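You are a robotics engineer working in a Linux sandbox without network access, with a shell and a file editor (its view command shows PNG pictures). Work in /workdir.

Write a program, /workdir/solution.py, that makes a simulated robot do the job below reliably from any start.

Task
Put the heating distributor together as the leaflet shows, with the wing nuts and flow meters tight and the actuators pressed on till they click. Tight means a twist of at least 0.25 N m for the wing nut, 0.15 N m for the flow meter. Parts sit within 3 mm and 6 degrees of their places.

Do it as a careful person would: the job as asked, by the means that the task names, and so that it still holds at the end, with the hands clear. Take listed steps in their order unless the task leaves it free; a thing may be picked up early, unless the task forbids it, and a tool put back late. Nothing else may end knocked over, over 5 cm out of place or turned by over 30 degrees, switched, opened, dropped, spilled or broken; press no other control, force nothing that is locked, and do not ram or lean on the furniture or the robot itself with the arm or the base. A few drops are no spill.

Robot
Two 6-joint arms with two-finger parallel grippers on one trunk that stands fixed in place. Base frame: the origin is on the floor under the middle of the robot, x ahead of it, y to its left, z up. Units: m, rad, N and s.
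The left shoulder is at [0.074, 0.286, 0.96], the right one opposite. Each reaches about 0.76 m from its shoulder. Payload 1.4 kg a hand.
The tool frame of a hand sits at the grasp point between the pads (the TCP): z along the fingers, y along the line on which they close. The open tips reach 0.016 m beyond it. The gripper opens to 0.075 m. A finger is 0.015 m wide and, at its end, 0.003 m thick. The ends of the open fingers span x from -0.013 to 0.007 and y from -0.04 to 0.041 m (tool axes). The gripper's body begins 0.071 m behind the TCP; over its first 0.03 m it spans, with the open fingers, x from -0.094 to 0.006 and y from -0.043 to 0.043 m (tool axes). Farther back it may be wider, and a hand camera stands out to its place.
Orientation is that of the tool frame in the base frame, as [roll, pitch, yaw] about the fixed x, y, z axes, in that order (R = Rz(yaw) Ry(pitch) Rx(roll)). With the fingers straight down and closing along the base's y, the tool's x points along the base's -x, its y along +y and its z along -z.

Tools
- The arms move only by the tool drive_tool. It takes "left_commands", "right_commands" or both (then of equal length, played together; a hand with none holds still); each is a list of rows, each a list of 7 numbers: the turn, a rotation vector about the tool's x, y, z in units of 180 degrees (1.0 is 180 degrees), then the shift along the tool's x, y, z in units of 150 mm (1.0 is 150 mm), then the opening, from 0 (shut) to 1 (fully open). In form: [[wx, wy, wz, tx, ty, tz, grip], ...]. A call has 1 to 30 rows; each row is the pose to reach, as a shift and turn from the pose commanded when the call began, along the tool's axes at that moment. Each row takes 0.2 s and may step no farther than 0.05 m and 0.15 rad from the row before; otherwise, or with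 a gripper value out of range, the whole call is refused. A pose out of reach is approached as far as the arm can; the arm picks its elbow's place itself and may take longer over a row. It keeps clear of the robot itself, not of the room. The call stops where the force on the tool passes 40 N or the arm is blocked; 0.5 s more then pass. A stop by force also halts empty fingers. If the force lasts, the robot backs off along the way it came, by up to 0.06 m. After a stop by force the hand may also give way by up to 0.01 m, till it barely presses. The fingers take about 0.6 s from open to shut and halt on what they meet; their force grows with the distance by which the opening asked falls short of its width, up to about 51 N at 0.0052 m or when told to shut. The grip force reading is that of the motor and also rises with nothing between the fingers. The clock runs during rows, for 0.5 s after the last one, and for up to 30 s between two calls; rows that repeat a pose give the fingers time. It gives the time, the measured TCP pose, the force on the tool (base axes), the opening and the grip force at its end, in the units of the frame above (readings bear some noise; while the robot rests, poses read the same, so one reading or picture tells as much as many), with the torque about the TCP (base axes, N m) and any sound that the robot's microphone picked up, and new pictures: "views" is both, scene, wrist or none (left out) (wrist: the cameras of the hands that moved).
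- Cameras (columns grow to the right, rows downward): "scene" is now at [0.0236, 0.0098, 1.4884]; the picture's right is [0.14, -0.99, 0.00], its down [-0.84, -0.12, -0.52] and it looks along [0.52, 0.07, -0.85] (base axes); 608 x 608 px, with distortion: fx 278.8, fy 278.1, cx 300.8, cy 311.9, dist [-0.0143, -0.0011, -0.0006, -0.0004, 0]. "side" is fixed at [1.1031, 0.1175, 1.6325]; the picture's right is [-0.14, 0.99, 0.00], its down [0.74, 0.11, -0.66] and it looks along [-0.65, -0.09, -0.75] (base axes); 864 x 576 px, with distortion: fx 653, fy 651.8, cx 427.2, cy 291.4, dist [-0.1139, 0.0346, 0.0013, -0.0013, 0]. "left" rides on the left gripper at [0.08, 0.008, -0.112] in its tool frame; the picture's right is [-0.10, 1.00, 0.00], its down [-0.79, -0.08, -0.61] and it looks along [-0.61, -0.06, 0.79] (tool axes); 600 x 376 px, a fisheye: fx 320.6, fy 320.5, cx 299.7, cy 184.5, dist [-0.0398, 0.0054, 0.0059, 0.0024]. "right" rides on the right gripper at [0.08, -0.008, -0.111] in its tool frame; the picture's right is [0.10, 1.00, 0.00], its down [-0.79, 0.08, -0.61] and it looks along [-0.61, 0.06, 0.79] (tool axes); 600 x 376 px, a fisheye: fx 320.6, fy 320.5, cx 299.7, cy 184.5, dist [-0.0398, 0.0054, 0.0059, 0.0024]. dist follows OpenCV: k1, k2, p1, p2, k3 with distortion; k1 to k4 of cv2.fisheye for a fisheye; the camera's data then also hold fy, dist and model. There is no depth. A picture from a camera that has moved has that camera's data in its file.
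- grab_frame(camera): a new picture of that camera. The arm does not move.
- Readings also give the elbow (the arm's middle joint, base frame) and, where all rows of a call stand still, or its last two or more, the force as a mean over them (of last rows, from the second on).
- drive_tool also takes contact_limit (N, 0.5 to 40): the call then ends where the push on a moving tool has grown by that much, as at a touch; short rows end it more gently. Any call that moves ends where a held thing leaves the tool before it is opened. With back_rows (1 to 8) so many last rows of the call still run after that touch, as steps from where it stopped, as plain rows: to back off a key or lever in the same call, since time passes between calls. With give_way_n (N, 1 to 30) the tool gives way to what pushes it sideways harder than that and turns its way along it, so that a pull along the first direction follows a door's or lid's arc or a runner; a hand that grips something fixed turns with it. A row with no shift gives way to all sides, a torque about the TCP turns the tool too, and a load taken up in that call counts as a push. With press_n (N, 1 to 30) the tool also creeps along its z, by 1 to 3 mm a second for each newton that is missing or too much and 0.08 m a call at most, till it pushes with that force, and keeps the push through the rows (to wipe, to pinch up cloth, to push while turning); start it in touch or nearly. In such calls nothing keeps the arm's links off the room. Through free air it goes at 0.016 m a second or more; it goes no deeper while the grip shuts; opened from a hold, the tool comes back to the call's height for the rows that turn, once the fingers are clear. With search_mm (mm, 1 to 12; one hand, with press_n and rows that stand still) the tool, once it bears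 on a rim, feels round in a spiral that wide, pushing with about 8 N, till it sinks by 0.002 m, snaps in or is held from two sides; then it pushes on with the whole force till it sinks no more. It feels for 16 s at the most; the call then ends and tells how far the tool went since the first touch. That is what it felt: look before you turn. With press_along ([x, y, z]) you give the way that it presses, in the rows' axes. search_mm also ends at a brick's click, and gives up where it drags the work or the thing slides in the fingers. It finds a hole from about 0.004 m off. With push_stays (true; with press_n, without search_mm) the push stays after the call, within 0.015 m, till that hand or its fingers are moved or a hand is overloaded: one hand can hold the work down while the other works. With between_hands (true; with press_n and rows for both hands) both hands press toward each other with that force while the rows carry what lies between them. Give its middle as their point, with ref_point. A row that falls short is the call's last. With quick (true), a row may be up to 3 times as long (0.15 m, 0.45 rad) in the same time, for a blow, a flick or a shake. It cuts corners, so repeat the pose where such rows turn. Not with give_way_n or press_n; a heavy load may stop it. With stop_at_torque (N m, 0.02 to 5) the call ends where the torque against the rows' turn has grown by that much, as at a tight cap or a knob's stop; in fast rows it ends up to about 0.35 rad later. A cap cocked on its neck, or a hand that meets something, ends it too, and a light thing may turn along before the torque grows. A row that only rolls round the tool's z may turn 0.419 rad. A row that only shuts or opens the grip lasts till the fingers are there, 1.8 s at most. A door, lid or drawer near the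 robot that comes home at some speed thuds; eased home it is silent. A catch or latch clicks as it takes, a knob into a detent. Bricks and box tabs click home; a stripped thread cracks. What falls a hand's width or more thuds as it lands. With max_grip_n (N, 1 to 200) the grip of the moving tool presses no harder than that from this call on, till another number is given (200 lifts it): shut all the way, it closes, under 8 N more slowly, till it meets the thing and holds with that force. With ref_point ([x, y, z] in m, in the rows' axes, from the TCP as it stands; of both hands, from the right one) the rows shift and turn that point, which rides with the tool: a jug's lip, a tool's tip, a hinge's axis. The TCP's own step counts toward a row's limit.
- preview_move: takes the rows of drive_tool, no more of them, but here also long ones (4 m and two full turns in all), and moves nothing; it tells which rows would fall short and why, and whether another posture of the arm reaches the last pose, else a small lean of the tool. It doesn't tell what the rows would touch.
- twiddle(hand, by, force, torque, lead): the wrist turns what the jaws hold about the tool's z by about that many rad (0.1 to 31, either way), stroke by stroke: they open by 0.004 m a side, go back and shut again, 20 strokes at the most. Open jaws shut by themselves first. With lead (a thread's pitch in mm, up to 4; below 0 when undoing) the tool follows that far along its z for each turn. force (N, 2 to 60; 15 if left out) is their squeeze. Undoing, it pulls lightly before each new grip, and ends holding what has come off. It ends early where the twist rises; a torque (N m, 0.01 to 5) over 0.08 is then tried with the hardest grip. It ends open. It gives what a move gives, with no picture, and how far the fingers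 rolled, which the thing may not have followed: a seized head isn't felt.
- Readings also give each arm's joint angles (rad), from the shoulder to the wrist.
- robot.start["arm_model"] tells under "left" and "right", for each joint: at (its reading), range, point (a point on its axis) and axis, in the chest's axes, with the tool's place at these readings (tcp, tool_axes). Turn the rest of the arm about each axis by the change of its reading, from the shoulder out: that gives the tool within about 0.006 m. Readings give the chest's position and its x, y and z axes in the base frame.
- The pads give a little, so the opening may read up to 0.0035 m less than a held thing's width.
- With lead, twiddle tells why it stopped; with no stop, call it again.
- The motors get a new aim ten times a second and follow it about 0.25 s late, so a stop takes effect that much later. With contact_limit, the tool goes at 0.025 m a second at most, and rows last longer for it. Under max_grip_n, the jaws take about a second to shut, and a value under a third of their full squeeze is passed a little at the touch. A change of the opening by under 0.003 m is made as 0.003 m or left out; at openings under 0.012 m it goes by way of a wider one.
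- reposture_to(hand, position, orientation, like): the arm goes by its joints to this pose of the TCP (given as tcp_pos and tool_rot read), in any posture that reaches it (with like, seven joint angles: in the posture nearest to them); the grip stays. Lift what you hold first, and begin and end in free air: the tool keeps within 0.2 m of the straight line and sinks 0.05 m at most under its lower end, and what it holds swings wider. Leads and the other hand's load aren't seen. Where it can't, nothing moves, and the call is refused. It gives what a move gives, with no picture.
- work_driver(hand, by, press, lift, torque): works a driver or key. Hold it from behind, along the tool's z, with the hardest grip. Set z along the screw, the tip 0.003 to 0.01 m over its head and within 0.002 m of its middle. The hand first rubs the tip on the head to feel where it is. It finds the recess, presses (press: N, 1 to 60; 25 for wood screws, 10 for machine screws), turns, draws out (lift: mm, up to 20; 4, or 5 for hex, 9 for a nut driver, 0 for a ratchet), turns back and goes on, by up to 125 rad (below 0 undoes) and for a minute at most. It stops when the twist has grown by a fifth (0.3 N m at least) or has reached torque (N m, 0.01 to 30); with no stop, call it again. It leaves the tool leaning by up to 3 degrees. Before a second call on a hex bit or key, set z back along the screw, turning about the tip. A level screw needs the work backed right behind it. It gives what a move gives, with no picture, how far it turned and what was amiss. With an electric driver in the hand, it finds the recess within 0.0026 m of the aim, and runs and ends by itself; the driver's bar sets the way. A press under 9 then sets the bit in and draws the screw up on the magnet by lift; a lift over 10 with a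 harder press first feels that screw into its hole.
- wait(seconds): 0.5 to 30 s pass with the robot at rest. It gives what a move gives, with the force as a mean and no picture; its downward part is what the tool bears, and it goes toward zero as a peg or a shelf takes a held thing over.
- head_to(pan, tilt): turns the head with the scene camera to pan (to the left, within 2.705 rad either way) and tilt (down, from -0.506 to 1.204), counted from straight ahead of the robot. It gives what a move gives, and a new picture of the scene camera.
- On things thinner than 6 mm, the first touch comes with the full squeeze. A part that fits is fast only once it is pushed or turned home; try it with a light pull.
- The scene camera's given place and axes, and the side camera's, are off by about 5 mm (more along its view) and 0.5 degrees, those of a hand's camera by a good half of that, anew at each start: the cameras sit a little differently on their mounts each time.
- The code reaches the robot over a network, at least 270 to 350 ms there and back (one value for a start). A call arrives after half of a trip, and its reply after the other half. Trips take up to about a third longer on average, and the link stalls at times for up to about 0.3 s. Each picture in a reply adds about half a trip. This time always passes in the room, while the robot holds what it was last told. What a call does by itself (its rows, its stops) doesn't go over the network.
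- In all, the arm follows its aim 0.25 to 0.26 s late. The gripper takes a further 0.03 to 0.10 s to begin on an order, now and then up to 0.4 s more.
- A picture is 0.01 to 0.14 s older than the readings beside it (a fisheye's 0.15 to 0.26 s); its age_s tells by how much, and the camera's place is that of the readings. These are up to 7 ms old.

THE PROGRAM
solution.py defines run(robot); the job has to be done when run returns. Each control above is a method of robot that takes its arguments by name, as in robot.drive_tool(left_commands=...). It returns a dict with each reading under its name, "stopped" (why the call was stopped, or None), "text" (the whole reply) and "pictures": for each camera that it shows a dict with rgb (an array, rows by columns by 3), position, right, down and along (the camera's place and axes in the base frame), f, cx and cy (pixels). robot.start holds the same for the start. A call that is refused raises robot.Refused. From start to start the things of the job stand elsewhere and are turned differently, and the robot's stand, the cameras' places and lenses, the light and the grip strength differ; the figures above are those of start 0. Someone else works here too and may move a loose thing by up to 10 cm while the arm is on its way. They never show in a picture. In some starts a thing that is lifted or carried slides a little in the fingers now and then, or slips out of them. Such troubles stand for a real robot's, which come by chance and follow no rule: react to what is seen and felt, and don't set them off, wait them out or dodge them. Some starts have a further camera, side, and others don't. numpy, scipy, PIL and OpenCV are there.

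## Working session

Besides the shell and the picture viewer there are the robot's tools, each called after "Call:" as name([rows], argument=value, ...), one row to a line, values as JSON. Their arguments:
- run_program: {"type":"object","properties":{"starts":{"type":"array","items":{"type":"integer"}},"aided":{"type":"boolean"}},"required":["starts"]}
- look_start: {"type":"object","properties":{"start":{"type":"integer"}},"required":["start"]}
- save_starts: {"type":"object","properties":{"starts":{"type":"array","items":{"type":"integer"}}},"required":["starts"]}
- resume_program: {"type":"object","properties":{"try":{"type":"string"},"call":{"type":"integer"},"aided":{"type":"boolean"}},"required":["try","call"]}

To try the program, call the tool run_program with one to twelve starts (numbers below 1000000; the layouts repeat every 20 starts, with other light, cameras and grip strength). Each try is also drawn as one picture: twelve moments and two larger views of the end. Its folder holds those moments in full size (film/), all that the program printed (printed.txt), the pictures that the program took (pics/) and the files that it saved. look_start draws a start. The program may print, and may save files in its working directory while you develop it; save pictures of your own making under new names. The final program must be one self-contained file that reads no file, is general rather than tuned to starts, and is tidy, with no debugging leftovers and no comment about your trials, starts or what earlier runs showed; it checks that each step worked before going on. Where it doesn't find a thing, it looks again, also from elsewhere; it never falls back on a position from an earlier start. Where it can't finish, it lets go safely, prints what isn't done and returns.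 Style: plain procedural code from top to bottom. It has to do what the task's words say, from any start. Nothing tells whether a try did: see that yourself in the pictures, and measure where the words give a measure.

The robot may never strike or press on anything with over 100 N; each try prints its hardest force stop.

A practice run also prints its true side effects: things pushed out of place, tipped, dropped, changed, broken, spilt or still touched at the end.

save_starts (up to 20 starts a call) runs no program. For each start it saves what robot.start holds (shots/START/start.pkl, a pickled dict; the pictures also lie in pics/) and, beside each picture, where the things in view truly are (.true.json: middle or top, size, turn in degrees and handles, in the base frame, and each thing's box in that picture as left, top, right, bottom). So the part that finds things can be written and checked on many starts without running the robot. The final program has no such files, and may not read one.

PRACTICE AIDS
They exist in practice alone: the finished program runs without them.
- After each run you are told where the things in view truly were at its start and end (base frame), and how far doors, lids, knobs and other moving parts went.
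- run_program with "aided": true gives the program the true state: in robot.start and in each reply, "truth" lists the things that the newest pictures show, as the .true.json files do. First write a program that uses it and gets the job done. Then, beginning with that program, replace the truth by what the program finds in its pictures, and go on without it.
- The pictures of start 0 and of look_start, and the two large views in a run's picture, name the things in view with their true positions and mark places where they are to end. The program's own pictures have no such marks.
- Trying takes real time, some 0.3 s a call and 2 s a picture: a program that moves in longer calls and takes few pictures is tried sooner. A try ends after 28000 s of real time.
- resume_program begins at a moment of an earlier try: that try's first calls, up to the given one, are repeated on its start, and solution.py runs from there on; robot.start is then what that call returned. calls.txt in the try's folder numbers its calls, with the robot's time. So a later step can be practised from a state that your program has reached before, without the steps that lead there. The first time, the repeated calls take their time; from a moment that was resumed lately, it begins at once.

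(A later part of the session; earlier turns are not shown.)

```bash
cd /workdir && cat src/p6_carry.py; cat t2.py; cat final.py
```

```text
# ---------------------------------------------------------------- planning grasps

TIPS = np.array([[0.0059, 0, 0.016], [-0.0075, 0, 0.0145]])
# For each small part, lying and standing: how far up its axis it is held, how deep the fingertips go, and its width.
HOLDS = {'nut': ((0.0145, 0.0075, 0.041), (0.0055, 0.004, 0.016)), 'meter': ((0.026, 0.009, 0.026), (0.025, 0.007, 0.026)),
         'actuator': ((0.033, 0.01, 0.04), (0.033, 0.012, 0.04))}
# Points by which a part may be pinched just to move it, the best first.
PINCHES = {'nut': [0.011 * Z], 'meter': [0.03 * Z, 0.046 * Z, 0.057 * Z, 0.006 * Z], 'actuator': [0.026 * Z, 0.04 * Z, 0.009 * Z],
           'strap': [0.012 * Z + y * Y for y in (0, 0.035, -0.035, 0.065, -0.065)]}
AZIMUTHS = np.arange(12) * np.pi / 6
ROLLING_ROOM = 0.026


def tip_pose(point, rotation):
    """Tool pose with the fingertips' lowest corner at a point."""
    return pose(point - rotation @ min(TIPS, key=lambda tip: (rotation @ tip)[2]), rotation)


def pad_pose(contact, rotation, depth):
    """Tool pose with a point well inside the pads, and the fingertips `depth` below it."""
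    down = -rotation[2]
    spots = [np.array([x, 0, ((TIPS @ down).max() - depth - x * down[0]) / down[2]]) for x in np.arange(0.003, -0.009, -0.001)]
    spot = max(spots, key=lambda p: min(0.006, 0.0062 - p[0], 0.0153 + 0.11 * p[0] - p[2], 0.81 * p[0] - 0.585 * p[2] + 0.0146))
    return pose(contact - rotation @ spot, rotation)


def new_grasp(tool, width, cost, rough=False, fits=True):
    """A way to hold a thing: the tool in its frame, and its width. `fits`: whether it will do for fitting the thing."""
    return SimpleNamespace(tool=tool, width=width, cost=cost, rough=rough, fits=fits and not rough,
                           corners=apply(tool, hand_corners(round(width + 0.011, 3))))


@functools.lru_cache(None)
def grasps(kind, posture):
    """The grasps that suit a kind in a posture."""
    frame, found = postures(kind)[posture], []
    for tilt, turn in itertools.product(np.radians(np.arange(-55, 61, 5)), (0, np.pi)):
        if kind in BARS and posture:
            tools = [pose(rotation=frame.T) @ tip_pose(np.array([x, 0, -0.004]), pointing(turn, tilt))
                     for x in np.arange(-0.033, -0.016, 0.001)]
            found.append(max((new_grasp(tool, 0.034, abs(tilt), fits=False) for tool in tools), key=lambda grasp: leeway(kind, grasp)))
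        elif kind in BARS:
            found.append(new_grasp(tip_pose(np.array([-0.012, 0, -0.01]), pointing(turn, tilt)), 0.034, abs(tilt)))
            for skew in (0, 0.25, -0.25, 0.5, -0.5):
                point = Z * 0.0185 + 0.003 * np.sign(tilt + 0.1) * spin(2, turn + np.pi / 2 + skew)[:, 0]
                tool = tip_pose(point, pointing(turn + np.pi / 2 + skew, tilt))
                found.append(new_grasp(tool, 0.027, 4 + 2 * abs(tilt) + 8 * abs(skew)))
        elif kind == 'strap' and posture:
            for end in (-0.0745, 0.0745):
                contact, depth, width = (((0, end, -0.009), 0.005, 0.022), ((0.0075, end, 0.002), 0.009, 0.015))[posture - 1]
                tool = pose(rotation=frame.T) @ pad_pose(np.array(contact), pointing(turn + np.pi / 2, tilt), depth)
                found.append(new_grasp(tool, width, 0, fits=False))
        elif kind == 'strap':
            for along, lean in itertools.product((-0.045, 0, 0.045), (0, 0.12, -0.12, 0.24, -0.24, 0.36, -0.36)):
                rotation = pointing(turn + np.pi / 2, tilt)
                tool = tip_pose(np.array([0, along + 0.008 * rotation[1, 2], -0.0095 + 0.007 * abs(lean)]), rotation)
                cost = 0.5 * abs(tilt) + 30 * abs(along) + 8 * abs(lean) + 180 * abs(lean) ** 3
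                found.append(new_grasp(pose(0.0135 * Z, spin(1, lean)) @ tool, 0.022, cost))
        else:
            along, depth, width = HOLDS[kind][posture == 1]
            contact = frame[:, 2] * along
            depth = min(depth, contact[2] - (SHAPES[kind].triangles @ frame[2]).min() - 0.0005)
            tool = pose(rotation=frame.T) @ pad_pose(contact, pointing(turn, tilt), depth)
            found.append(new_grasp(tool, width, 0, fits=kind != 'nut' or posture == 1))
    return [grasp for grasp in found if leeway(kind, grasp) > 0]


def leeway(kind, grasp):
    """The room between the open hand and the very thing that it is about to take."""
    points, room = hand_points(grasp.width + 0.011)
    return spare(SHAPES[kind], apply(grasp.tool, points), room) + 0.0015


def span(kind, relative):
    """The least and greatest y of what a thing at a pose in the tool frame has between the fingers."""
    points = apply(relative, load_points(kind))
    between = points[(points[:, 0] < 0.01) & (points[:, 0] > 0.7 * points[:, 2] - 0.023) & (points[:, 2] < 0.02), 1]
    return between.min(initial=0), between.max(initial=0)


def pinches(hand, thing, where):
    """Rough grasps of a thing as it lies, askew or by one end: good enough to bring it within easier reach.

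    A wing nut is only pinched about square: by its wings, or by the faces of its hub above them. A hand that leans
    sideways keeps toward its upper finger, to leave the lower one room above the table.
    """
    kind, lying, options, found = thing.kind, abs(where[2, 2]) < 0.7, [], []
    leans = np.arange(-48, 49, 4) if kind == 'meter' and lying else (0, 7, -7, 14, -14)
    angles = np.radians(list(itertools.product(np.arange(0, 360, 5), leans, np.arange(-60, 41, 2))))
    angles = angles[(np.abs(np.sin(2 * angles[:, 0])) < 0.6) | (kind != 'nut')]
    angles = angles[(np.abs(np.sin(angles[:, 0])) < 0.45) | (np.abs(angles[:, 1]) < 0.25)]
    axis, skew = heading(where[:3, 1 if kind == 'strap' else 2 if lying else 0]), np.abs(np.sin(angles[:, :1]))
    tools = np.tile(np.eye(4), (len(angles), 1, 1))
    tools[:, :3, :3] = Rotation.from_euler('ZXY', angles + [axis, 0, 0]).as_matrix() @ pointing(0)
    awkward = 4 + 4 * np.abs(np.sin(2 * angles[:, 0])) + 2 * skew[:, 0] + np.minimum(8 * np.abs(angles[:, 1]), 2)
    for point, (grip, shallow) in itertools.product(PINCHES[kind], (((-0.001, 0, 0.009), 0), ((0.002, 0, 0.0125), 2))):
        contact = np.where((skew > 0.9) & (kind == 'nut' and lying), apply(where, 0.0046 * Z) + 0.008 * Z, apply(where, point))
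        tools[:, :3, 3] = contact - tools[:, :3, :3] @ grip + 0.0045 * tools[:, 2, 1:2] * tools[:, :3, 1]
        costs = awkward + shallow + 80 * np.linalg.norm(point - PINCHES[kind][0])
        order = costs + reach_cost(hand, tools, 0.04)
        above = (tools[:, 2, :3] @ hand_corners(0.03).T).min(1) + tools[:, 2, 3] > TABLE - 0.002
        options += [(order[k], costs[k], tools[k].copy()) for k in np.nonzero(np.isfinite(order) & above)[0]]
    for _, cost, tool in sorted((options[k] for k in S.random.permutation(len(options))[:3000]), key=lambda option: option[0]):
        low, high = span(kind, inverse(tool) @ where)
        grasp = new_grasp(inverse(where) @ tool @ pose(Y * ((low + high) / 2 + 0.0045 * tool[2, 1])), high - low, cost, rough=True)
        if grasp.width < 0.066 and np.isfinite(reach_cost(hand, where @ grasp.tool, 0.04)) and leeway(kind, grasp) > 0:
            found.append((min(0.003, room_for(hand, grasp, thing, where, grasp.width + 0.011)), grasp))
        if sum(room == 0.003 for room, _ in found) == 12:
            break
    return [grasp for room, grasp in sorted(found, key=lambda pair: -pair[0])[:12] if room >= 0]


def reach_cost(hand, tools, least=0.08):
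    """The cost of having a hand at tool poses and just above them: high near the joints' limits and where it failed."""
    margin = np.minimum(slack(hand, solve_many(hand, tools)), slack(hand, solve_many(hand, lifted(tools, 0.035))))
    cost = np.where(margin > least, np.maximum(0, 0.4 - margin) / 0.3, np.inf)
    for tool in S.arm[hand].failures:
        close = np.linalg.norm(tools[..., :3, 3] - tool[:3, 3], axis=-1) < 0.07
        cost = cost + 3 * (close & ((tools[..., :3, :3] * tool[:3, :3]).sum((-1, -2)) > 2.96))
    return cost


def room_for(hand, grasp, thing, where, width):
    """Spare room for the arm that takes or leaves a thing at a pose. A rough pinch may use up some of the margin."""
    tool, least = where @ grasp.tool, 1.0
    for stage in (tool, backed(tool, 0.02), backed(tool, 0.04), lifted(tool, 0.018), lifted(tool, 0.035)):
        q = solve_many(hand, stage)
        points, room = arm_points(hand, q, min(width, 0.075))
        if slack(hand, q) < 0.03 or (points[:, 2] - room).min() < TABLE - 0.002:
            return -1.0
        least = min(least, gap(points, room - 0.003 * grasp.rough, [thing], 0.008, 0))
        if least < 0:
            break
    return least


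def stopovers(thing, goal, shunned):
    """Poses in which a thing may be left for a new grasp.

    Each comes with its cost, its pose once it is let go, and a key that is the same for all that end up alike.
    """
    kind, posture, stops = thing.kind, posture_of(thing.kind, thing.pose), []
    lying = posture if kind == 'nut' and abs(thing.pose[2, 2]) < 0.7 else 0
    for number, (spot, cost) in enumerate(free_spots(thing, shunned)):
        cost += np.linalg.norm(spot - middle(thing)) + np.linalg.norm(spot - goal)
        for azimuth in AZIMUTHS:
            flat = laid(kind, spot, azimuth, lying)
            stops.append((flat, cost + (kind == 'nut'), flat, (number, azimuth, 0)))
            for pitch in {'nut': (0, 0.25, 0.5), 'meter': (0,), 'actuator': (0,)}.get(kind, ()):
                tipped = set_on(thing.shape, spin(2, azimuth) @ spin(0, pitch), spot, TABLE)
                stops.append((tipped, cost + 2 * pitch + (kind == 'meter'), laid(kind, spot, azimuth, 1),
                              (number, azimuth * (kind == 'nut'), 1)))
            if kind == 'strap' and posture:
                unchanged = laid(kind, spot, azimuth, posture)
                stops.append((unchanged, cost, unchanged, (number, azimuth, 1)))
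                for pitch in (0.7, 0.85, 1.0, 1.15):
                    leaning = flat @ pose(-0.077 * Y, spin(0, pitch)) @ pose(0.077 * Y)
                    stops.append((leaning, cost + 6 * pitch, flat, (number, azimuth, 0)))
    return stops + cradles() if kind in BARS else stops


def cradles():
    """Stopovers on the rest, where a bar that is set down on a lower edge rolls upright."""
    stops = []
    for side, turn in itertools.product((-0.044, 0.044), (0, np.pi)):
        upright = things_of('rest')[0].pose @ pose((0, side, 0.051), spin(2, turn))
        for roll in (0, 0.25, -0.25, 0.35, -0.35, 0.45, -0.45, 0.55, -0.55):
            edge = np.array([0, -0.0145 * np.sign(roll), -0.017])
            stops.append((upright @ pose(edge, spin(0, roll)) @ pose(-edge), 1 + 6 * roll ** 2, upright, ('rest', side, turn)))
    return stops


def plan_carry(thing, goals, shunned=None):
    """The first step of the cheapest way to bring a thing to one of the goals, laying it down between grasps.

    Without goals, any place on the table will do that is far from the shunned points.
    """
    kind, where = thing.kind, settled(thing.kind, thing.pose)
    posture = posture_of(kind, where)
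    turns = AZIMUTHS if kind in SMALL[1:] and posture else [0, 0.25, -0.25] if kind == 'strap' and not posture else [0]
    starts = [turned_about(where, centre_of(thing.shape, where), turn) for turn in turns]
    families = {posture, 1, int(kind == 'nut' and abs(where[2, 2]) < 0.7)} if kind in SMALL else {0, posture}
    ways = [(hand, grasp) for hand in HANDS for family in families for grasp in grasps(kind, family)]
    plan = cheapest_way(thing, starts, goals, [], ways) if goals else None
    if plan is None or plan.cost > 9.5:
        stops = stopovers(thing, (goals + [where])[0][:3, 3], shunned)
        plan = cheapest_way(thing, starts, goals, stops, ways)
        if (plan is None or plan.cost > 24) and kind in PINCHES:
            ways += [(hand, grasp) for hand in HANDS for grasp in pinches(hand, thing, where)]
            plan = cheapest_way(thing, starts, goals, stops, ways)
    return plan


def way_costs(thing, poses, ends, hand, grasp):
    """What it costs to take or leave a thing with a grasp in each of the poses, obstacles aside."""
    cost, tools = np.full(len(poses), np.inf), poses @ grasp.tool
    usable = (poses[:, 2, :3] @ grasp.corners.T).min(1) + poses[:, 2, 3] > TABLE - 0.002
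    usable[ends] &= grasp.fits
    if grasp.fits and thing.kind in BARS:
        usable &= poses[:, 2, 2] > 0.975
    if grasp.rough:
        usable &= poses[:, 2, :3] @ poses[0, 2, :3] > 0.99
        usable[1:ends.stop] = False
    cost[usable] = 2 + grasp.cost / 2 + reach_cost(hand, tools[usable], 0.04 if grasp.rough else 0.08)
    tilt, glance = np.arccos(np.clip(-tools[ends, 2, :3] @ np.array([Z, (-0.61, 0, 0.79)]).T, -1, 1)).T
    cost[ends] += 20 * np.maximum(0, tilt - 0.9) + 6 * np.maximum(0, glance - 1.0)
    return cost


def cheapest_steps(cost, first, toll, group, restful, last, count):
    """The cheapest chain of up to `count` carries as (way, pose) pairs, the first pair first, and its cost.

    `cost` is by way and pose; `first`, `toll` and `last` are what it costs to begin at, stop at and end at each pose.
    A thing left at a pose may be taken up again at the restful poses of the same group.
    """
    total, origin, steps, poses = first, np.arange(len(first)), [], np.arange(len(first))
    for _ in range(count):
        source = (total + cost).argmin(1)
        taken = total[source] + cost[range(len(cost)), source]
        live = np.append(np.nonzero(np.isfinite(taken))[0], 0)
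        way = live[(taken[live, None] + cost[live]).argmin(0)]
        total = taken[way] + cost[way, poses] + toll
        steps.append((total + last, source, way, origin))
        order, best = np.argsort(-total), np.zeros(group.max() + 1, int)
        best[group[order]] = order
        origin = best[group]
        total = np.where(restful, total[origin], np.inf).astype(np.float32)
    number = int(np.argmin([step[0].min() for step in steps]))
    at, used = steps[number][0].argmin(), []
    for _, source, way, origin in steps[number::-1]:
        used = [(way[at], source[way[at]]), (way[at], at)] + used
        at = origin[source[way[at]]]
    return used, steps[number][0].min()


def cheapest_way(thing, starts, goals, stops, ways):
    """Search over ways to hold a thing and poses to leave it in; room is checked where the best chain so far needs it."""
    poses, ends = np.array(starts + goals + [stop[0] for stop in stops]), slice(len(starts), len(starts) + len(goals))
    keys, opening_at, free = {}, {}, {}
    group = np.array([keys.setdefault(key, len(keys)) for key in list(range(ends.stop)) + [stop[3] for stop in stops]])
    toll = np.r_[np.zeros(ends.stop), [stop[1] for stop in stops]]
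    restful = np.array([False] * ends.stop + [np.abs(stop[0] - stop[2]).max() < 1e-6 for stop in stops])
    first, last = np.full((2, len(poses)), np.inf, np.float32)
    first[:ends.start] = [6 * apart(starts[0], start)[1] * (thing.kind == 'strap') for start in starts]
    last[ends if goals else slice(ends.stop, None)] = [250 * (1 - goal[2, 2]) for goal in goals] or 0
    cost = np.array([way_costs(thing, poses, ends, *way) for way in ways], np.float32)
    for _ in range(400):
        used, total = cheapest_steps(cost, first, toll, group, restful, last, 4 if goals and stops else 1)
        if not np.isfinite(total):
            break
        if all(pair in opening_at for pair in used):
            (k, start), (_, end) = used[:2]
            return SimpleNamespace(hand=ways[k][0], grasp=ways[k][1], turn=inverse(starts[0]) @ starts[start], goal=poses[end],
                                   width=opening_at[k, start], rest=stops[end - ends.stop][2] if end >= ends.stop else None,
                                   steps=len(used) // 2, cost=total)
        for at in {at for _, at in used if at >= ends.stop} - set(free):
            free[at] = lies_free(thing, poses[at])
            cost[:, at] += 0 if free[at] else np.inf
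        for k, at in {(k, at) for way, at in used for k in range(max(0, way - 4), min(len(ways), way + 5))} - set(opening_at):
            (hand, grasp), room = ways[k], -1
            held = grasp.width + (0.008 * first[at] if at < ends.start else 0)
            extras = ((0.008, 0),) if ends.start <= at < ends.stop else ((0.018, 0), (0.011, 2))
            for extra, penalty in ((ROLLING_ROOM, 0),) if thing.kind in BARS and at >= ends.stop and not restful[at] else extras:
                if room < 0.002 and np.isfinite(cost[k, at]):
                    room, opening_at[k, at] = room_for(hand, grasp, thing, poses[at], held + extra), min(0.075, held + extra)
                    added = np.inf if room < 0 else penalty + 5 * (1 - room / 0.008) ** 2
            if (k, at) in opening_at:
                cost[k, at] += added
                cost[k, ends.stop:] += 0.05 * min(added, 1) * (at >= ends.stop)
    return None
exec(open("off.py").read())
import time
for run,calls,P,yaw,tl in (('055_start613',(104,106,109,111,113,116),[.563,.399,.782],-34,106),('055_start639',(178,180,182,188,190,193,195,197),[.454,.235,.766],44,118)):
    load_ck(run,'cal')
    for v in load_views(run):
        if v.call in calls:
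            for t,(k,T) in zip(S.things,v.things): t.pose=T
            bar=things_of('red bar')[0]; g=gains(v,bar); t0=time.time(); out=[]
            for way in (1,2):
                m=match_at(v,g,bar.kind,np.array(P)+[.02,-.02,0],.12,[way])[1]
                for roll in (0,.4,-.4):
                    w=fit_thing(v,bar,(.015,.015,.015,.3,.12,.12),(24,20,16,12,8,5),m@pose(rotation=spin(0,roll))).pose
                    f=confirm(v,g,bar,w); out.append((f.share+f.score,way,roll,f))
            out.sort(key=lambda o:-o[0])
            print(run[-3:],v.call,'%.0fs'%(time.time()-t0),' | '.join('w%d r%+.1f %.2f %.2f %s %.0f %.0f'%(way,roll,f.share,f.score,mm(centre_of(bar.shape,f.pose)-P).round(),deg(heading(f.pose[:3,0]))-yaw,deg(np.arccos(f.pose[2,2]))-tl) for _,way,roll,f in out[:3]),flush=True)
"""final.py [OUT]: tidy build, without the logging lines"""
import sys,glob,re,ast
src=''.join(open(f).read().strip('\n')+'\n\n\n' for f in sorted(glob.glob('src/p*.py'))).rstrip('\n')+'\n'
lines=[l for l in src.split('\n') if not re.match(r'\s*(say|snap|checkpoint)\(',l)]
src='\n'.join(lines).replace(', fat=step[6]','')
tree=ast.parse(src); open(sys.argv[1] if len(sys.argv)>1 else 'solution.py','w').write(src)
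names=[n for n in ast.walk(tree) if isinstance(n,ast.Name)]
loads={n.id for n in names if isinstance(n.ctx,ast.Load)}
import builtins
defined={n.id for n in names if isinstance(n.ctx,ast.Store)}|{n.name for n in ast.walk(tree) if isinstance(n,(ast.FunctionDef,ast.ClassDef,ast.ExceptHandler))}|{a.arg for a in ast.walk(tree) if isinstance(a,ast.arg)}|{(a.asname or a.name) for a in ast.walk(tree) if isinstance(a,ast.alias)}
print('undefined',loads-defined-set(dir(builtins)))
top={n.name for n in tree.body if isinstance(n,(ast.FunctionDef,ast.ClassDef))}|{t.id for n in tree.body if isinstance(n,ast.Assign) for x in n.targets for t in ast.walk(x) if isinstance(t,ast.Name)}|{(a.asname or a.name) for a in ast.walk(tree) if isinstance(a,ast.alias)}
print('unused',top-loads-{'run'})
for f in ast.walk(tree):
    if isinstance(f,ast.FunctionDef):
        ns=[n for n in ast.walk(f) if isinstance(n,ast.Name)]
        u=({n.id for n in ns if isinstance(n.ctx,ast.Store)}|{a.arg for a in f.args.args})-{n.id for n in ns if isinstance(n.ctx,ast.Load)}-{'_'}
        if u: print('unused in',f.name,u)
print(len(lines),'lines; longest',max(map(len,lines)),'over 140:',sum(len(l)>140 for l in lines))
```

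```bash
cd /workdir && cat src/p9_job.py; cat src/p4_plan.py
```

```text
# ---------------------------------------------------------------- the job

def loose(*kinds):
    """The parts of some kinds that are not yet on the stand, the nearest first."""
    return sorted((thing for thing in things_of(*kinds) if thing.place is None), key=lambda thing: remoteness(middle(thing)))


def open_seats(kind):
    """The poses that a part may have in a seat not yet taken; on a bar, in the seat that is next."""
    fits = FITTINGS[kind]
    taken = [thing.place[:2, 3] for thing in things_of(kind) if thing.place is not None]
    seats = [seat for seat in fits.seats if all(np.linalg.norm(other - seat[:2]) > 0.02 for other in taken)]
    return [pose(seat, spin(2, 2 * np.pi * k / fits.turns)) for seat in (seats[:1] if fits.base in BARS else seats)
            for k in range(fits.turns)]


def goals_for(kind):
    """The poses in which a part may arrive in a seat; a strap also goes over its stud with one edge raised."""
    rolls = [pose(0.0135 * Z, spin(1, roll)) @ pose(-0.0135 * Z) for roll in ((0, 0.11, -0.11, 0.22, -0.22) if kind == 'strap' else (0,))]
    return [base_of(kind).pose @ lifted(seat, FITTINGS[kind].rest) @ roll for seat in open_seats(kind) for roll in rolls]


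def make_sure_of(thing):
    """Look again at a thing that may have moved; of a strap that may have turned over, tell which way up it lies."""
    def unsure():
        return thing.kind == 'strap' and (thing.tumbled or posture_of(thing.kind, thing.pose))

    if (thing.seen == 1 or thing.kind in BARS and posture_of(thing.kind, thing.pose)) and not inspect(thing):
        if unsure() and tell_posture(thing):
            return
        find_again(thing)
    if unsure() and not tell_posture(thing):
        thing.seen, S.blanks = 1.0, S.blanks + [middle(thing)] * 2
        raise Setback('what was taken for the strap is something else')


def take_stock():
    """See from the head whether the loose parts still lie where they did, and look closely at those that may not."""
    for hand in HANDS:
        park(hand)
    view = look('scene')
    snap(view, 'stock')
    for thing in loose(*FITTINGS):
        if in_sight(view, thing, thing.pose) > 0.6 and slide(view, gains(view, thing), thing.shape, thing.pose, 0.006, 5)[0] < 0.15:
            say('stock: gone', thing.kind, middle(thing), near(thing))
            thing.seen = 1.0
    for thing in loose(*FITTINGS):
        if thing.seen == 1:
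            make_sure_of(thing)


def move_aside(thing, shunned):
    """Lay a loose thing down well away from some points. Returns whether there was a way to do so."""
    make_sure_of(thing)
    plan = plan_carry(thing, [], shunned)
    if plan:
        say('aside', thing.kind, plan.hand, plan.grasp.rough, plan.goal[:3, 3])
        pick(plan, thing)
        lay(plan.hand, plan.goal, plan.rest)
        make_sure_of(thing)
    return plan is not None


def gap_between(thing, other, rise=0.0):
    """The room between another thing and one that is lifted straight up by `rise`."""
    points = np.vstack([apply(lifted(thing.pose, up), load_points(thing.kind)) for up in np.arange(0, rise + 0.01, 0.02)])
    return spare(other.shape, apply(inverse(other.pose), points), np.zeros(len(points)), 0.15)


def free_up(thing):
    """Make a thing that cannot be taken easier to get at: move a neighbour away, or drag it."""
    far = remoteness(middle(thing)) > 0.6
    if far and drag(thing):
        return
    for other in sorted(loose('strap', *SMALL), key=lambda other: gap_between(thing, other)):
        if other not in [thing] + thing.evicted and gap_between(thing, other) < 0.09:
            if move_aside(other, apply(thing.pose, load_points(thing.kind))):
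                thing.evicted.append(other)
                return
    if far or not drag(thing):
        raise Setback('there is no way to take the ' + thing.kind)


def hemmed_in(thing, coming):
    """Whether the parts that are to come onto the stand would make a loose thing hard to take."""
    real, S.things = S.things, things_of(*FIXTURES) + coming + [thing]
    where, distance = settled(thing.kind, thing.pose), min(gap_between(thing, other, 0.08) for other in coming)
    ways = sum(grasp.cost < 2 and reach_cost(hand, where @ grasp.tool) < 1 and room_for(hand, grasp, thing, where, grasp.width + 0.018) > 0.004
               for hand in HANDS for grasp in grasps(thing.kind, posture_of(thing.kind, where)))
    S.things = real
    return distance < 0.012 or distance < 0.13 and ways < 2


def clear_the_way():
    """Move away the small parts that the bars would put out of the hands' reach."""
    stand, real, S.things = things_of('stand')[0], S.things, []
    coming = [add_thing(kind, stand.pose @ pose(seat)) for kind in BARS + ('strap',) for seat in FITTINGS[kind].seats]
    coming += [add_thing('meter', coming[0].pose @ pose(seat)) for seat in FITTINGS['meter'].seats]
    S.things, shunned = real, np.vstack([apply(other.pose, load_points(other.kind)) for other in coming])
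    for thing in loose('strap', *SMALL):
        for _ in range(8):
            make_sure_of(thing)
            if not hemmed_in(thing, coming) or move_aside(thing, shunned) or not drag(thing):
                break


def fetch(kind, goals):
    """Take up a part of a kind, so that it can be brought to one of the goals. Gives the plan, or None if there is no way."""
    queue = loose(kind)
    for _ in range(8):
        for thing in queue:
            make_sure_of(thing)
            plan = plan_carry(thing, goals)
            if plan:
                break
        else:
            return None
        say('plan', kind, plan.hand, plan.steps, 'rough' * plan.grasp.rough, round(plan.grasp.width, 3), mm(plan.grasp.tool[:3, 3]).round(), deg([np.arcsin(plan.grasp.tool[2, 1]), np.arccos(min(1, plan.goal[2, 2]))]) if kind == 'strap' else '', tilts(thing.pose @ plan.turn @ plan.grasp.tool), '->', tilts(plan.goal @ plan.grasp.tool), plan.goal[:3, 3], round(float(plan.cost), 1))
        pick(plan, thing)
        if plan.steps == 1:
            return plan
        lay(plan.hand, plan.goal, plan.rest)
        queue.sort(key=lambda other: other is not thing)
    raise Setback('the %s does not come to hand' % kind)


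def pull_length(hand, tool, hook, thing):
    """How far a thing can be drawn in by a strap that is hooked behind it, held by a hand at a pose."""
    points = np.vstack([apply(hook, load_points('strap')), apply(thing.pose, load_points(thing.kind))])
    points, left_out = points[points[:, 2] > TABLE + 0.005], [thing] + [arm.load for arm in S.arm.values()]
    for length in np.arange(0, 0.11, 0.01):
        back = pose(-length * hook[:3, 1])
        q = solve_joints(hand, back @ tool, 0.05)
        if q is None or arm_gap(hand, q, 0.022, left_out) < 0 or gap(apply(back, points), 0.003, left_out, floor=0) < 0:
            break
    return length - 0.01


def hooks(thing):
    """Poses of a strap with its lip at +y behind a thing, from which the thing can be drawn well in."""
    hand, found = nearer_hand(middle(thing)), []
    points = apply(thing.pose, load_points(thing.kind))
    for swing in np.arange(-0.9, 0.91, 0.15):
        turn = spin(2, bearing(hand, middle(thing)) + swing - np.pi / 2)
        centre = middle(thing) + turn[:, 1] * (((points - middle(thing)) @ turn[:, 1]).max() + 0.012 - 0.074)
        hook = pose(np.r_[centre[:2], points[:, 2].max() - 0.011], turn)
        tools = [hook @ tip_pose(np.array([0, -0.04, 0.004]), pointing(np.pi / 2, tilt)) for tilt in (0.6, 0.7, 0.8, 0.87)]
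        found.append((max(pull_length(hand, tool, hook, thing) for tool in tools) * np.cos(swing), hook))
    return [hook for gain, hook in found if gain > max(0.03, 0.75 * max(gain for gain, _ in found))]


def rake(thing):
    """Draw a thing nearer with the lip of a loose strap. Returns whether there was a way to do so."""
    goals, about = hooks(thing), pose(rotation=spin(2, np.pi))
    plan = goals and fetch('strap', goals + [goal @ about for goal in goals])
    if not plan:
        return False
    hand, arm = plan.hand, S.arm[plan.hand]
    facing = about if plan.goal[:3, 1] @ (middle(thing) - BASE[hand]) < 0 else np.eye(4)
    offset = pose(-middle(thing)) @ plan.goal
    travel(hand, solve_many(hand, lifted(plan.goal, 0.035) @ inverse(arm.hold)))
    view = look(hand)
    locate_load(view)
    track(view, thing)
    snap(view, 'rake')
    hook = pose(middle(thing)) @ offset
    settle(hand, lifted(hook, 0.022) @ inverse(arm.hold), apply(arm.hold @ facing, 0.074 * Y), Z, 0.002)
    shift(hand, lifted(hook, 0.002) @ inverse(arm.hold), 0.004, free=False)
    lower(hand, 0.005, (1,))
    pull = -(hook @ facing)[:3, 1] * pull_length(hand, hook @ inverse(arm.hold), hook @ facing, thing)
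    say('rake', thing.kind, mm(pull), err(hook, tool_pose(hand) @ arm.hold))
    snap(look(hand), 'rake')
    shift(hand, pose(pull) @ tool_pose(hand), 0.004, free=False)
    snap(look(hand), 'rake')
    thing.pose, thing.seen = pose(0.85 * pull) @ thing.pose, 1.0
    shift(hand, lifted(pose(-0.1 * pull) @ tool_pose(hand), 0.04), 0.006)
    say('raked', near(thing))
    put_aside(hand)
    return True


def rake_in():
    """While there is a loose strap, draw in the small parts that lie too far off to be taken well."""
    for thing in loose(*SMALL):
        for _ in range(3):
            make_sure_of(thing)
            if remoteness(middle(thing)) < 0.69 or not rake(thing):
                break


def put_on(kind):
    """Bring one more part of a kind into a seat."""
    for _ in range(6):
        plan = fetch(kind, goals_for(kind))
        if plan:
            break
        free_up(loose(kind)[0])
    else:
        raise Setback('there is no way to take the ' + kind)
    hand, seat = plan.hand, lifted(inverse(base_of(kind).pose) @ plan.goal, -FITTINGS[kind].rest)
    thing, S.snapped = S.arm[hand].load, False
    rest = lifted(min(open_seats(kind), key=lambda level: sum(apart(level, seat))), FITTINGS[kind].rest)
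    try:
        enter(hand, seat)
        set_down(hand, seat)
    except Setback:
        if S.arm[hand].load or np.linalg.norm((middle(thing) - centre_of(thing.shape, base_of(kind).pose @ seat))[:2]) > 0.012:
            raise
        recover()
    thing.place, thing.pose = rest, base_of(kind).pose @ rest
    if kind != 'nut':
        check_place(hand, thing)


def recover():
    """After a setback: put down what is still held, let go of anything else, and take the hands back."""
    for hand in HANDS:
        if S.arm[hand].load:
            put_aside(hand)
            continue
        if S.arm[hand].width < 0.003:
            set_jaws(hand, opening(hand) + 0.02)
        if travel_gap(hand, joints(hand)) < 0.012:
            withdraw(hand)


def persevere(step, attempts):
    """Carry out a step, starting it afresh after each setback, refused call or failed computation."""
    for _ in range(attempts):
        try:
            if S.trouble:
                recover()
            S.trouble = None
            return step()
        except Exception as trouble:
            say('SETBACK', trouble, '' if isinstance(trouble, Setback) else 'EXC ' + traceback.format_exc()[-900:])
            S.trouble = str(trouble) or 'a step failed'
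    raise Setback(S.trouble)


def fit_one(kind):
    """Put a part on and make it fast, going on from where an earlier attempt got to."""
    if all(thing.done or thing.place is None for thing in things_of(kind)):
        take_stock()
        put_on(kind)
    thing = next(thing for thing in things_of(kind) if thing.place is not None and not thing.done)
    if kind in THREADS:
        screw(thing)
    elif kind == 'actuator':
        press(thing)
    thing.done = True
    say('DONE', kind, near(thing))
    checkpoint('%s%d' % (kind.split()[0], sum(thing.done for thing in things_of(kind))))


def run(robot):
    begin(robot)
    try:
        persevere(get_bearings, 4)
        checkpoint('cal')
        for kind, fits in FITTINGS.items():
            for step in {'red bar': (take_stock, rake_in, clear_the_way), 'strap': (rake_in,)}.get(kind, ()):
                with contextlib.suppress(Setback):
                    persevere(step, 6)
            fits.seats = persevere(lambda: order_seats(kind), 1) if fits.base in BARS else fits.seats
            while sum(thing.done for thing in things_of(kind)) < len(fits.seats):
                persevere(lambda: fit_one(kind), 12)
    except Setback as trouble:
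        print('Stopped:', trouble)
    try:
        persevere(lambda: [recover(), park('left'), park('right')], 3)
    except Setback as trouble:
        print('The hands are not parked:', trouble)
    for kind, fits in FITTINGS.items():
        missing = len(fits.seats) - sum(thing.done for thing in things_of(kind))
        if missing:
            print('Not done: %d of %d %s parts' % (missing, len(fits.seats), kind))
# ---------------------------------------------------------------- keeping clear

PARKED = {hand: np.array([yaw, -0.3, 1.9, 1.1, 0, 0]) for hand, yaw in zip(HANDS, (1.3, -1.3))}


def hand_points(width):
    """Points on the hand at an opening, and the room that each needs."""
    return hand_points_mm(3 * int(np.ceil(width / 0.003 - 0.01)))


@functools.lru_cache(None)
def hand_points_mm(width):
    fingers = skin(finger_shape(width), 0.005)
    tips = [(x, side * (width / 2000 + y), z) for side in (-1, 1) for x, y, z in ((.006, .003, .016), (-.0075, .002, .0145))]
    fingers = np.vstack([fingers, tips])
    body = np.vstack([skin(palm_shape(width), 0.016), skin(CAMERA, 0.016)])
    wrist = np.linspace(-LINKS[5], (-0.044, 0, -0.125), 3)
    return np.vstack([fingers, body, wrist]), np.r_[0.001 + 0.05 * (0.016 - fingers[:, 2]), [0.007] * len(body), [0.045] * 3]


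@functools.lru_cache(None)
def hand_corners(width):
    """The outermost points of the hand and of the room that it needs."""
    points, room = hand_points(width)
    points = (points[:, None] + room[:, None, None] * unit(np.array(list(itertools.product((-1, 0, 1), repeat=3))))).reshape(-1, 3)
    return points[ConvexHull(points).vertices]


@functools.lru_cache(None)
def load_points(kind):
    return skin(SHAPES[kind], 0.012 if 'bar' in kind else 0.006)


def arm_points(hand, q, width):
    tool, points, _ = chain(hand, q)
    near, room = hand_points(width)
    links = [np.linspace(points[2], points[3], 8), np.linspace(points[3], points[4], 3)]
    return np.vstack([apply(tool, near)] + links), np.r_[room, np.full(11, 0.045)]


def spare(form, points, room, enough=0.03):
    """The least spare room between a shape and points in its frame."""
    outside = np.maximum(form.low - points, points - form.high).max(1)
    near = outside - room < enough
    if not near.any():
        return enough
    beyond = np.maximum.reduceat(points[near] @ form.planes[:, :3].T + form.planes[:, 3], form.first, axis=1).min(1)
    return min(enough, (np.maximum(beyond, outside[near]) - room[near]).min())


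def gap(points, room, left_out=(), enough=0.03, floor=TABLE):
    """The least spare room between points and the table, the trunk and the things."""
    room = np.broadcast_to(room, len(points))
    least = min((points[:, 2] - room).min() - floor, spare(TRUNK, points, room + 0.012, enough))
    least = min(least, (np.maximum(on_map(S.clutter, points), points[:, 2] - TABLE - 0.04) - room).min())
    low, high = points.min(0) - room.max() - enough, points.max(0) + room.max() + enough
    for thing in S.things:
        corners = apply(thing.pose, thing.shape.corners)
        if (corners.max(0) > low).all() and (corners.min(0) < high).all() and thing not in left_out:
            least = spare(thing.shape, (points - thing.pose[:3, 3]) @ thing.pose[:3, :3], room, least)
    return least


def lies_free(thing, where):
    """Whether a thing can be laid down at a pose."""
    points = apply(where, load_points(thing.kind))
    if thing.kind in BARS and ground_level(thing.kind, where[:3, 3]) > TABLE:
        return gap(points, 0.005, [thing] + things_of('rest')) > 0
    feet = points[points[:, 2] < TABLE + 0.012]
    return on_map(S.table, feet).min() > 0.005 and gap(points + Z * np.clip(TABLE + 0.013 - points[:, 2:], 0, 1), 0.012, [thing]) > 0


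def free_spots(thing, shunned=None):
    """Places on the table within easy reach, each with a cost for being near the edge or anything else."""
    spots = np.array(list(itertools.product(np.arange(0.22, 0.66, 0.03), np.arange(-0.5, 0.7, 0.04), [TABLE])))
    spots = spots[(on_map(S.table, spots) > 0.025) & (spots[:, 1] > things_of('stand')[0].pose[1, 3] - 0.48)]
    found = []
    for spot in spots:
        if remoteness(spot) < 0.58 and (shunned is None or np.linalg.norm((shunned - spot)[:, :2], axis=1).min() > 0.08):
            room = min(gap(spot + np.outer([0.01, 0.03], Z), 0, [thing], 0.06, 0), on_map(S.bare, spot) + 0.02)
            if room > 0.028:
                found.append((spot, 3 * max(0, 1 - on_map(S.table, spot) / 0.07) + 3 * (1 - room / 0.06)))
    return found


def arm_gap(hand, q, width, left_out=()):
    return gap(*arm_points(hand, q, width), left_out)


def travel_gap(hand, q):
    """Spare room round the arm and its load."""
    arm = S.arm[hand]
    if arm.load is None:
        return arm_gap(hand, q, max(arm.width, opening(hand)))
    points, room = arm_points(hand, q, opening(hand))
    carried = apply(forward(hand, q) @ arm.hold, load_points(arm.load.kind))
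    return gap(np.vstack([points, carried]), np.r_[room, np.full(len(carried), 0.002)], [arm.load])


def sweep(start, goal, stride):
    """Evenly spaced joint positions after `start` up to `goal`, with the tool about `stride` apart."""
    count = int(max(np.abs(goal - start) * [0.5, 0.4, 0.35, 0.3, 0.25, 0.25]) / stride) + 1
    return list(np.linspace(start, goal, count + 1)[1:])


def route(hand, goal, margin=0.02):
    """Corners of a way to a joint position that keeps `margin` clear, or as clear as its ends are."""
    start = joints(hand)
    ends = [(forward(hand, q)[:3, 3], travel_gap(hand, q) - 0.002) for q in (start, goal)]

    def passable(a, b):
        for q in sweep(a, b, 0.015):
            point = forward(hand, q)[:3, 3]
            if travel_gap(hand, q) < min([margin] + [spare + 8 * margin * np.linalg.norm(point - end) for end, spare in ends]):
                return False
        return True

    def ways_out(q):
        tool = forward(hand, q)
        outs = [solve_joints(hand, lifted(backed(tool, back), up), 0.05)
                for back, up in ((0, 0.04), (0.05, 0), (0, 0.09), (0.06, 0.06), (0, 0.15), (0.1, 0.1))]
        outs += [q + [0, -0.4, 0.3, 0, 0, 0], q + [0, -0.7, 0.5, 0, 0, 0]]
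        return [q] + [out for out in outs if out is not None and slack(hand, out) > 0.05 and passable(q, out)]

    if passable(start, goal):
        return [start, goal]
    pairs = sorted(itertools.product(ways_out(start), ways_out(goal)),
                   key=lambda pair: np.abs(np.diff([start, *pair, goal], axis=0)).max(1).sum())
    for a, b in pairs:
        if passable(a, b):
            return [start, a, b, goal]
    for a, b in pairs[::-1] * 3:
        between = (a + b) / 2 + S.random.normal(0, 0.3, 6) + [0, -0.3, 0, 0, 0, 0]
        if slack(hand, between) > 0.05 and passable(a, between) and passable(between, b):
            return [start, a, between, b, goal]
    if margin > 0.005:
        return route(hand, goal, margin / 2)
    raise failure(hand, 'no clear way for the %s arm' % hand)


def travel(hand, goal, margin=0.02, width=None):
    """Go to a joint position, round whatever is in the way."""
    arm = S.arm[hand]
    if goal is not PARKED[hand]:
        park(HANDS[hand == 'left'])
    if arm.adrift:
        command(hand, arm.aim)
    arm.target = forward(hand, goal)
    corners = route(hand, goal, margin)
    stride = 0.035 if arm.load is None else 0.022
    path = [q for a, b in zip(corners, corners[1:]) if b is not a for q in sweep(a, b, stride)]
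    if not follow(hand, path[:-1] + sweep(([corners[0]] + path)[-2], goal, stride / 2.5), width):
        raise failure(hand, 'the %s arm was stopped on its way' % hand)


def park(hand):
    if np.abs(joints(hand) - PARKED[hand]).max() > 0.2:
        travel(hand, PARKED[hand], 0.028)
```

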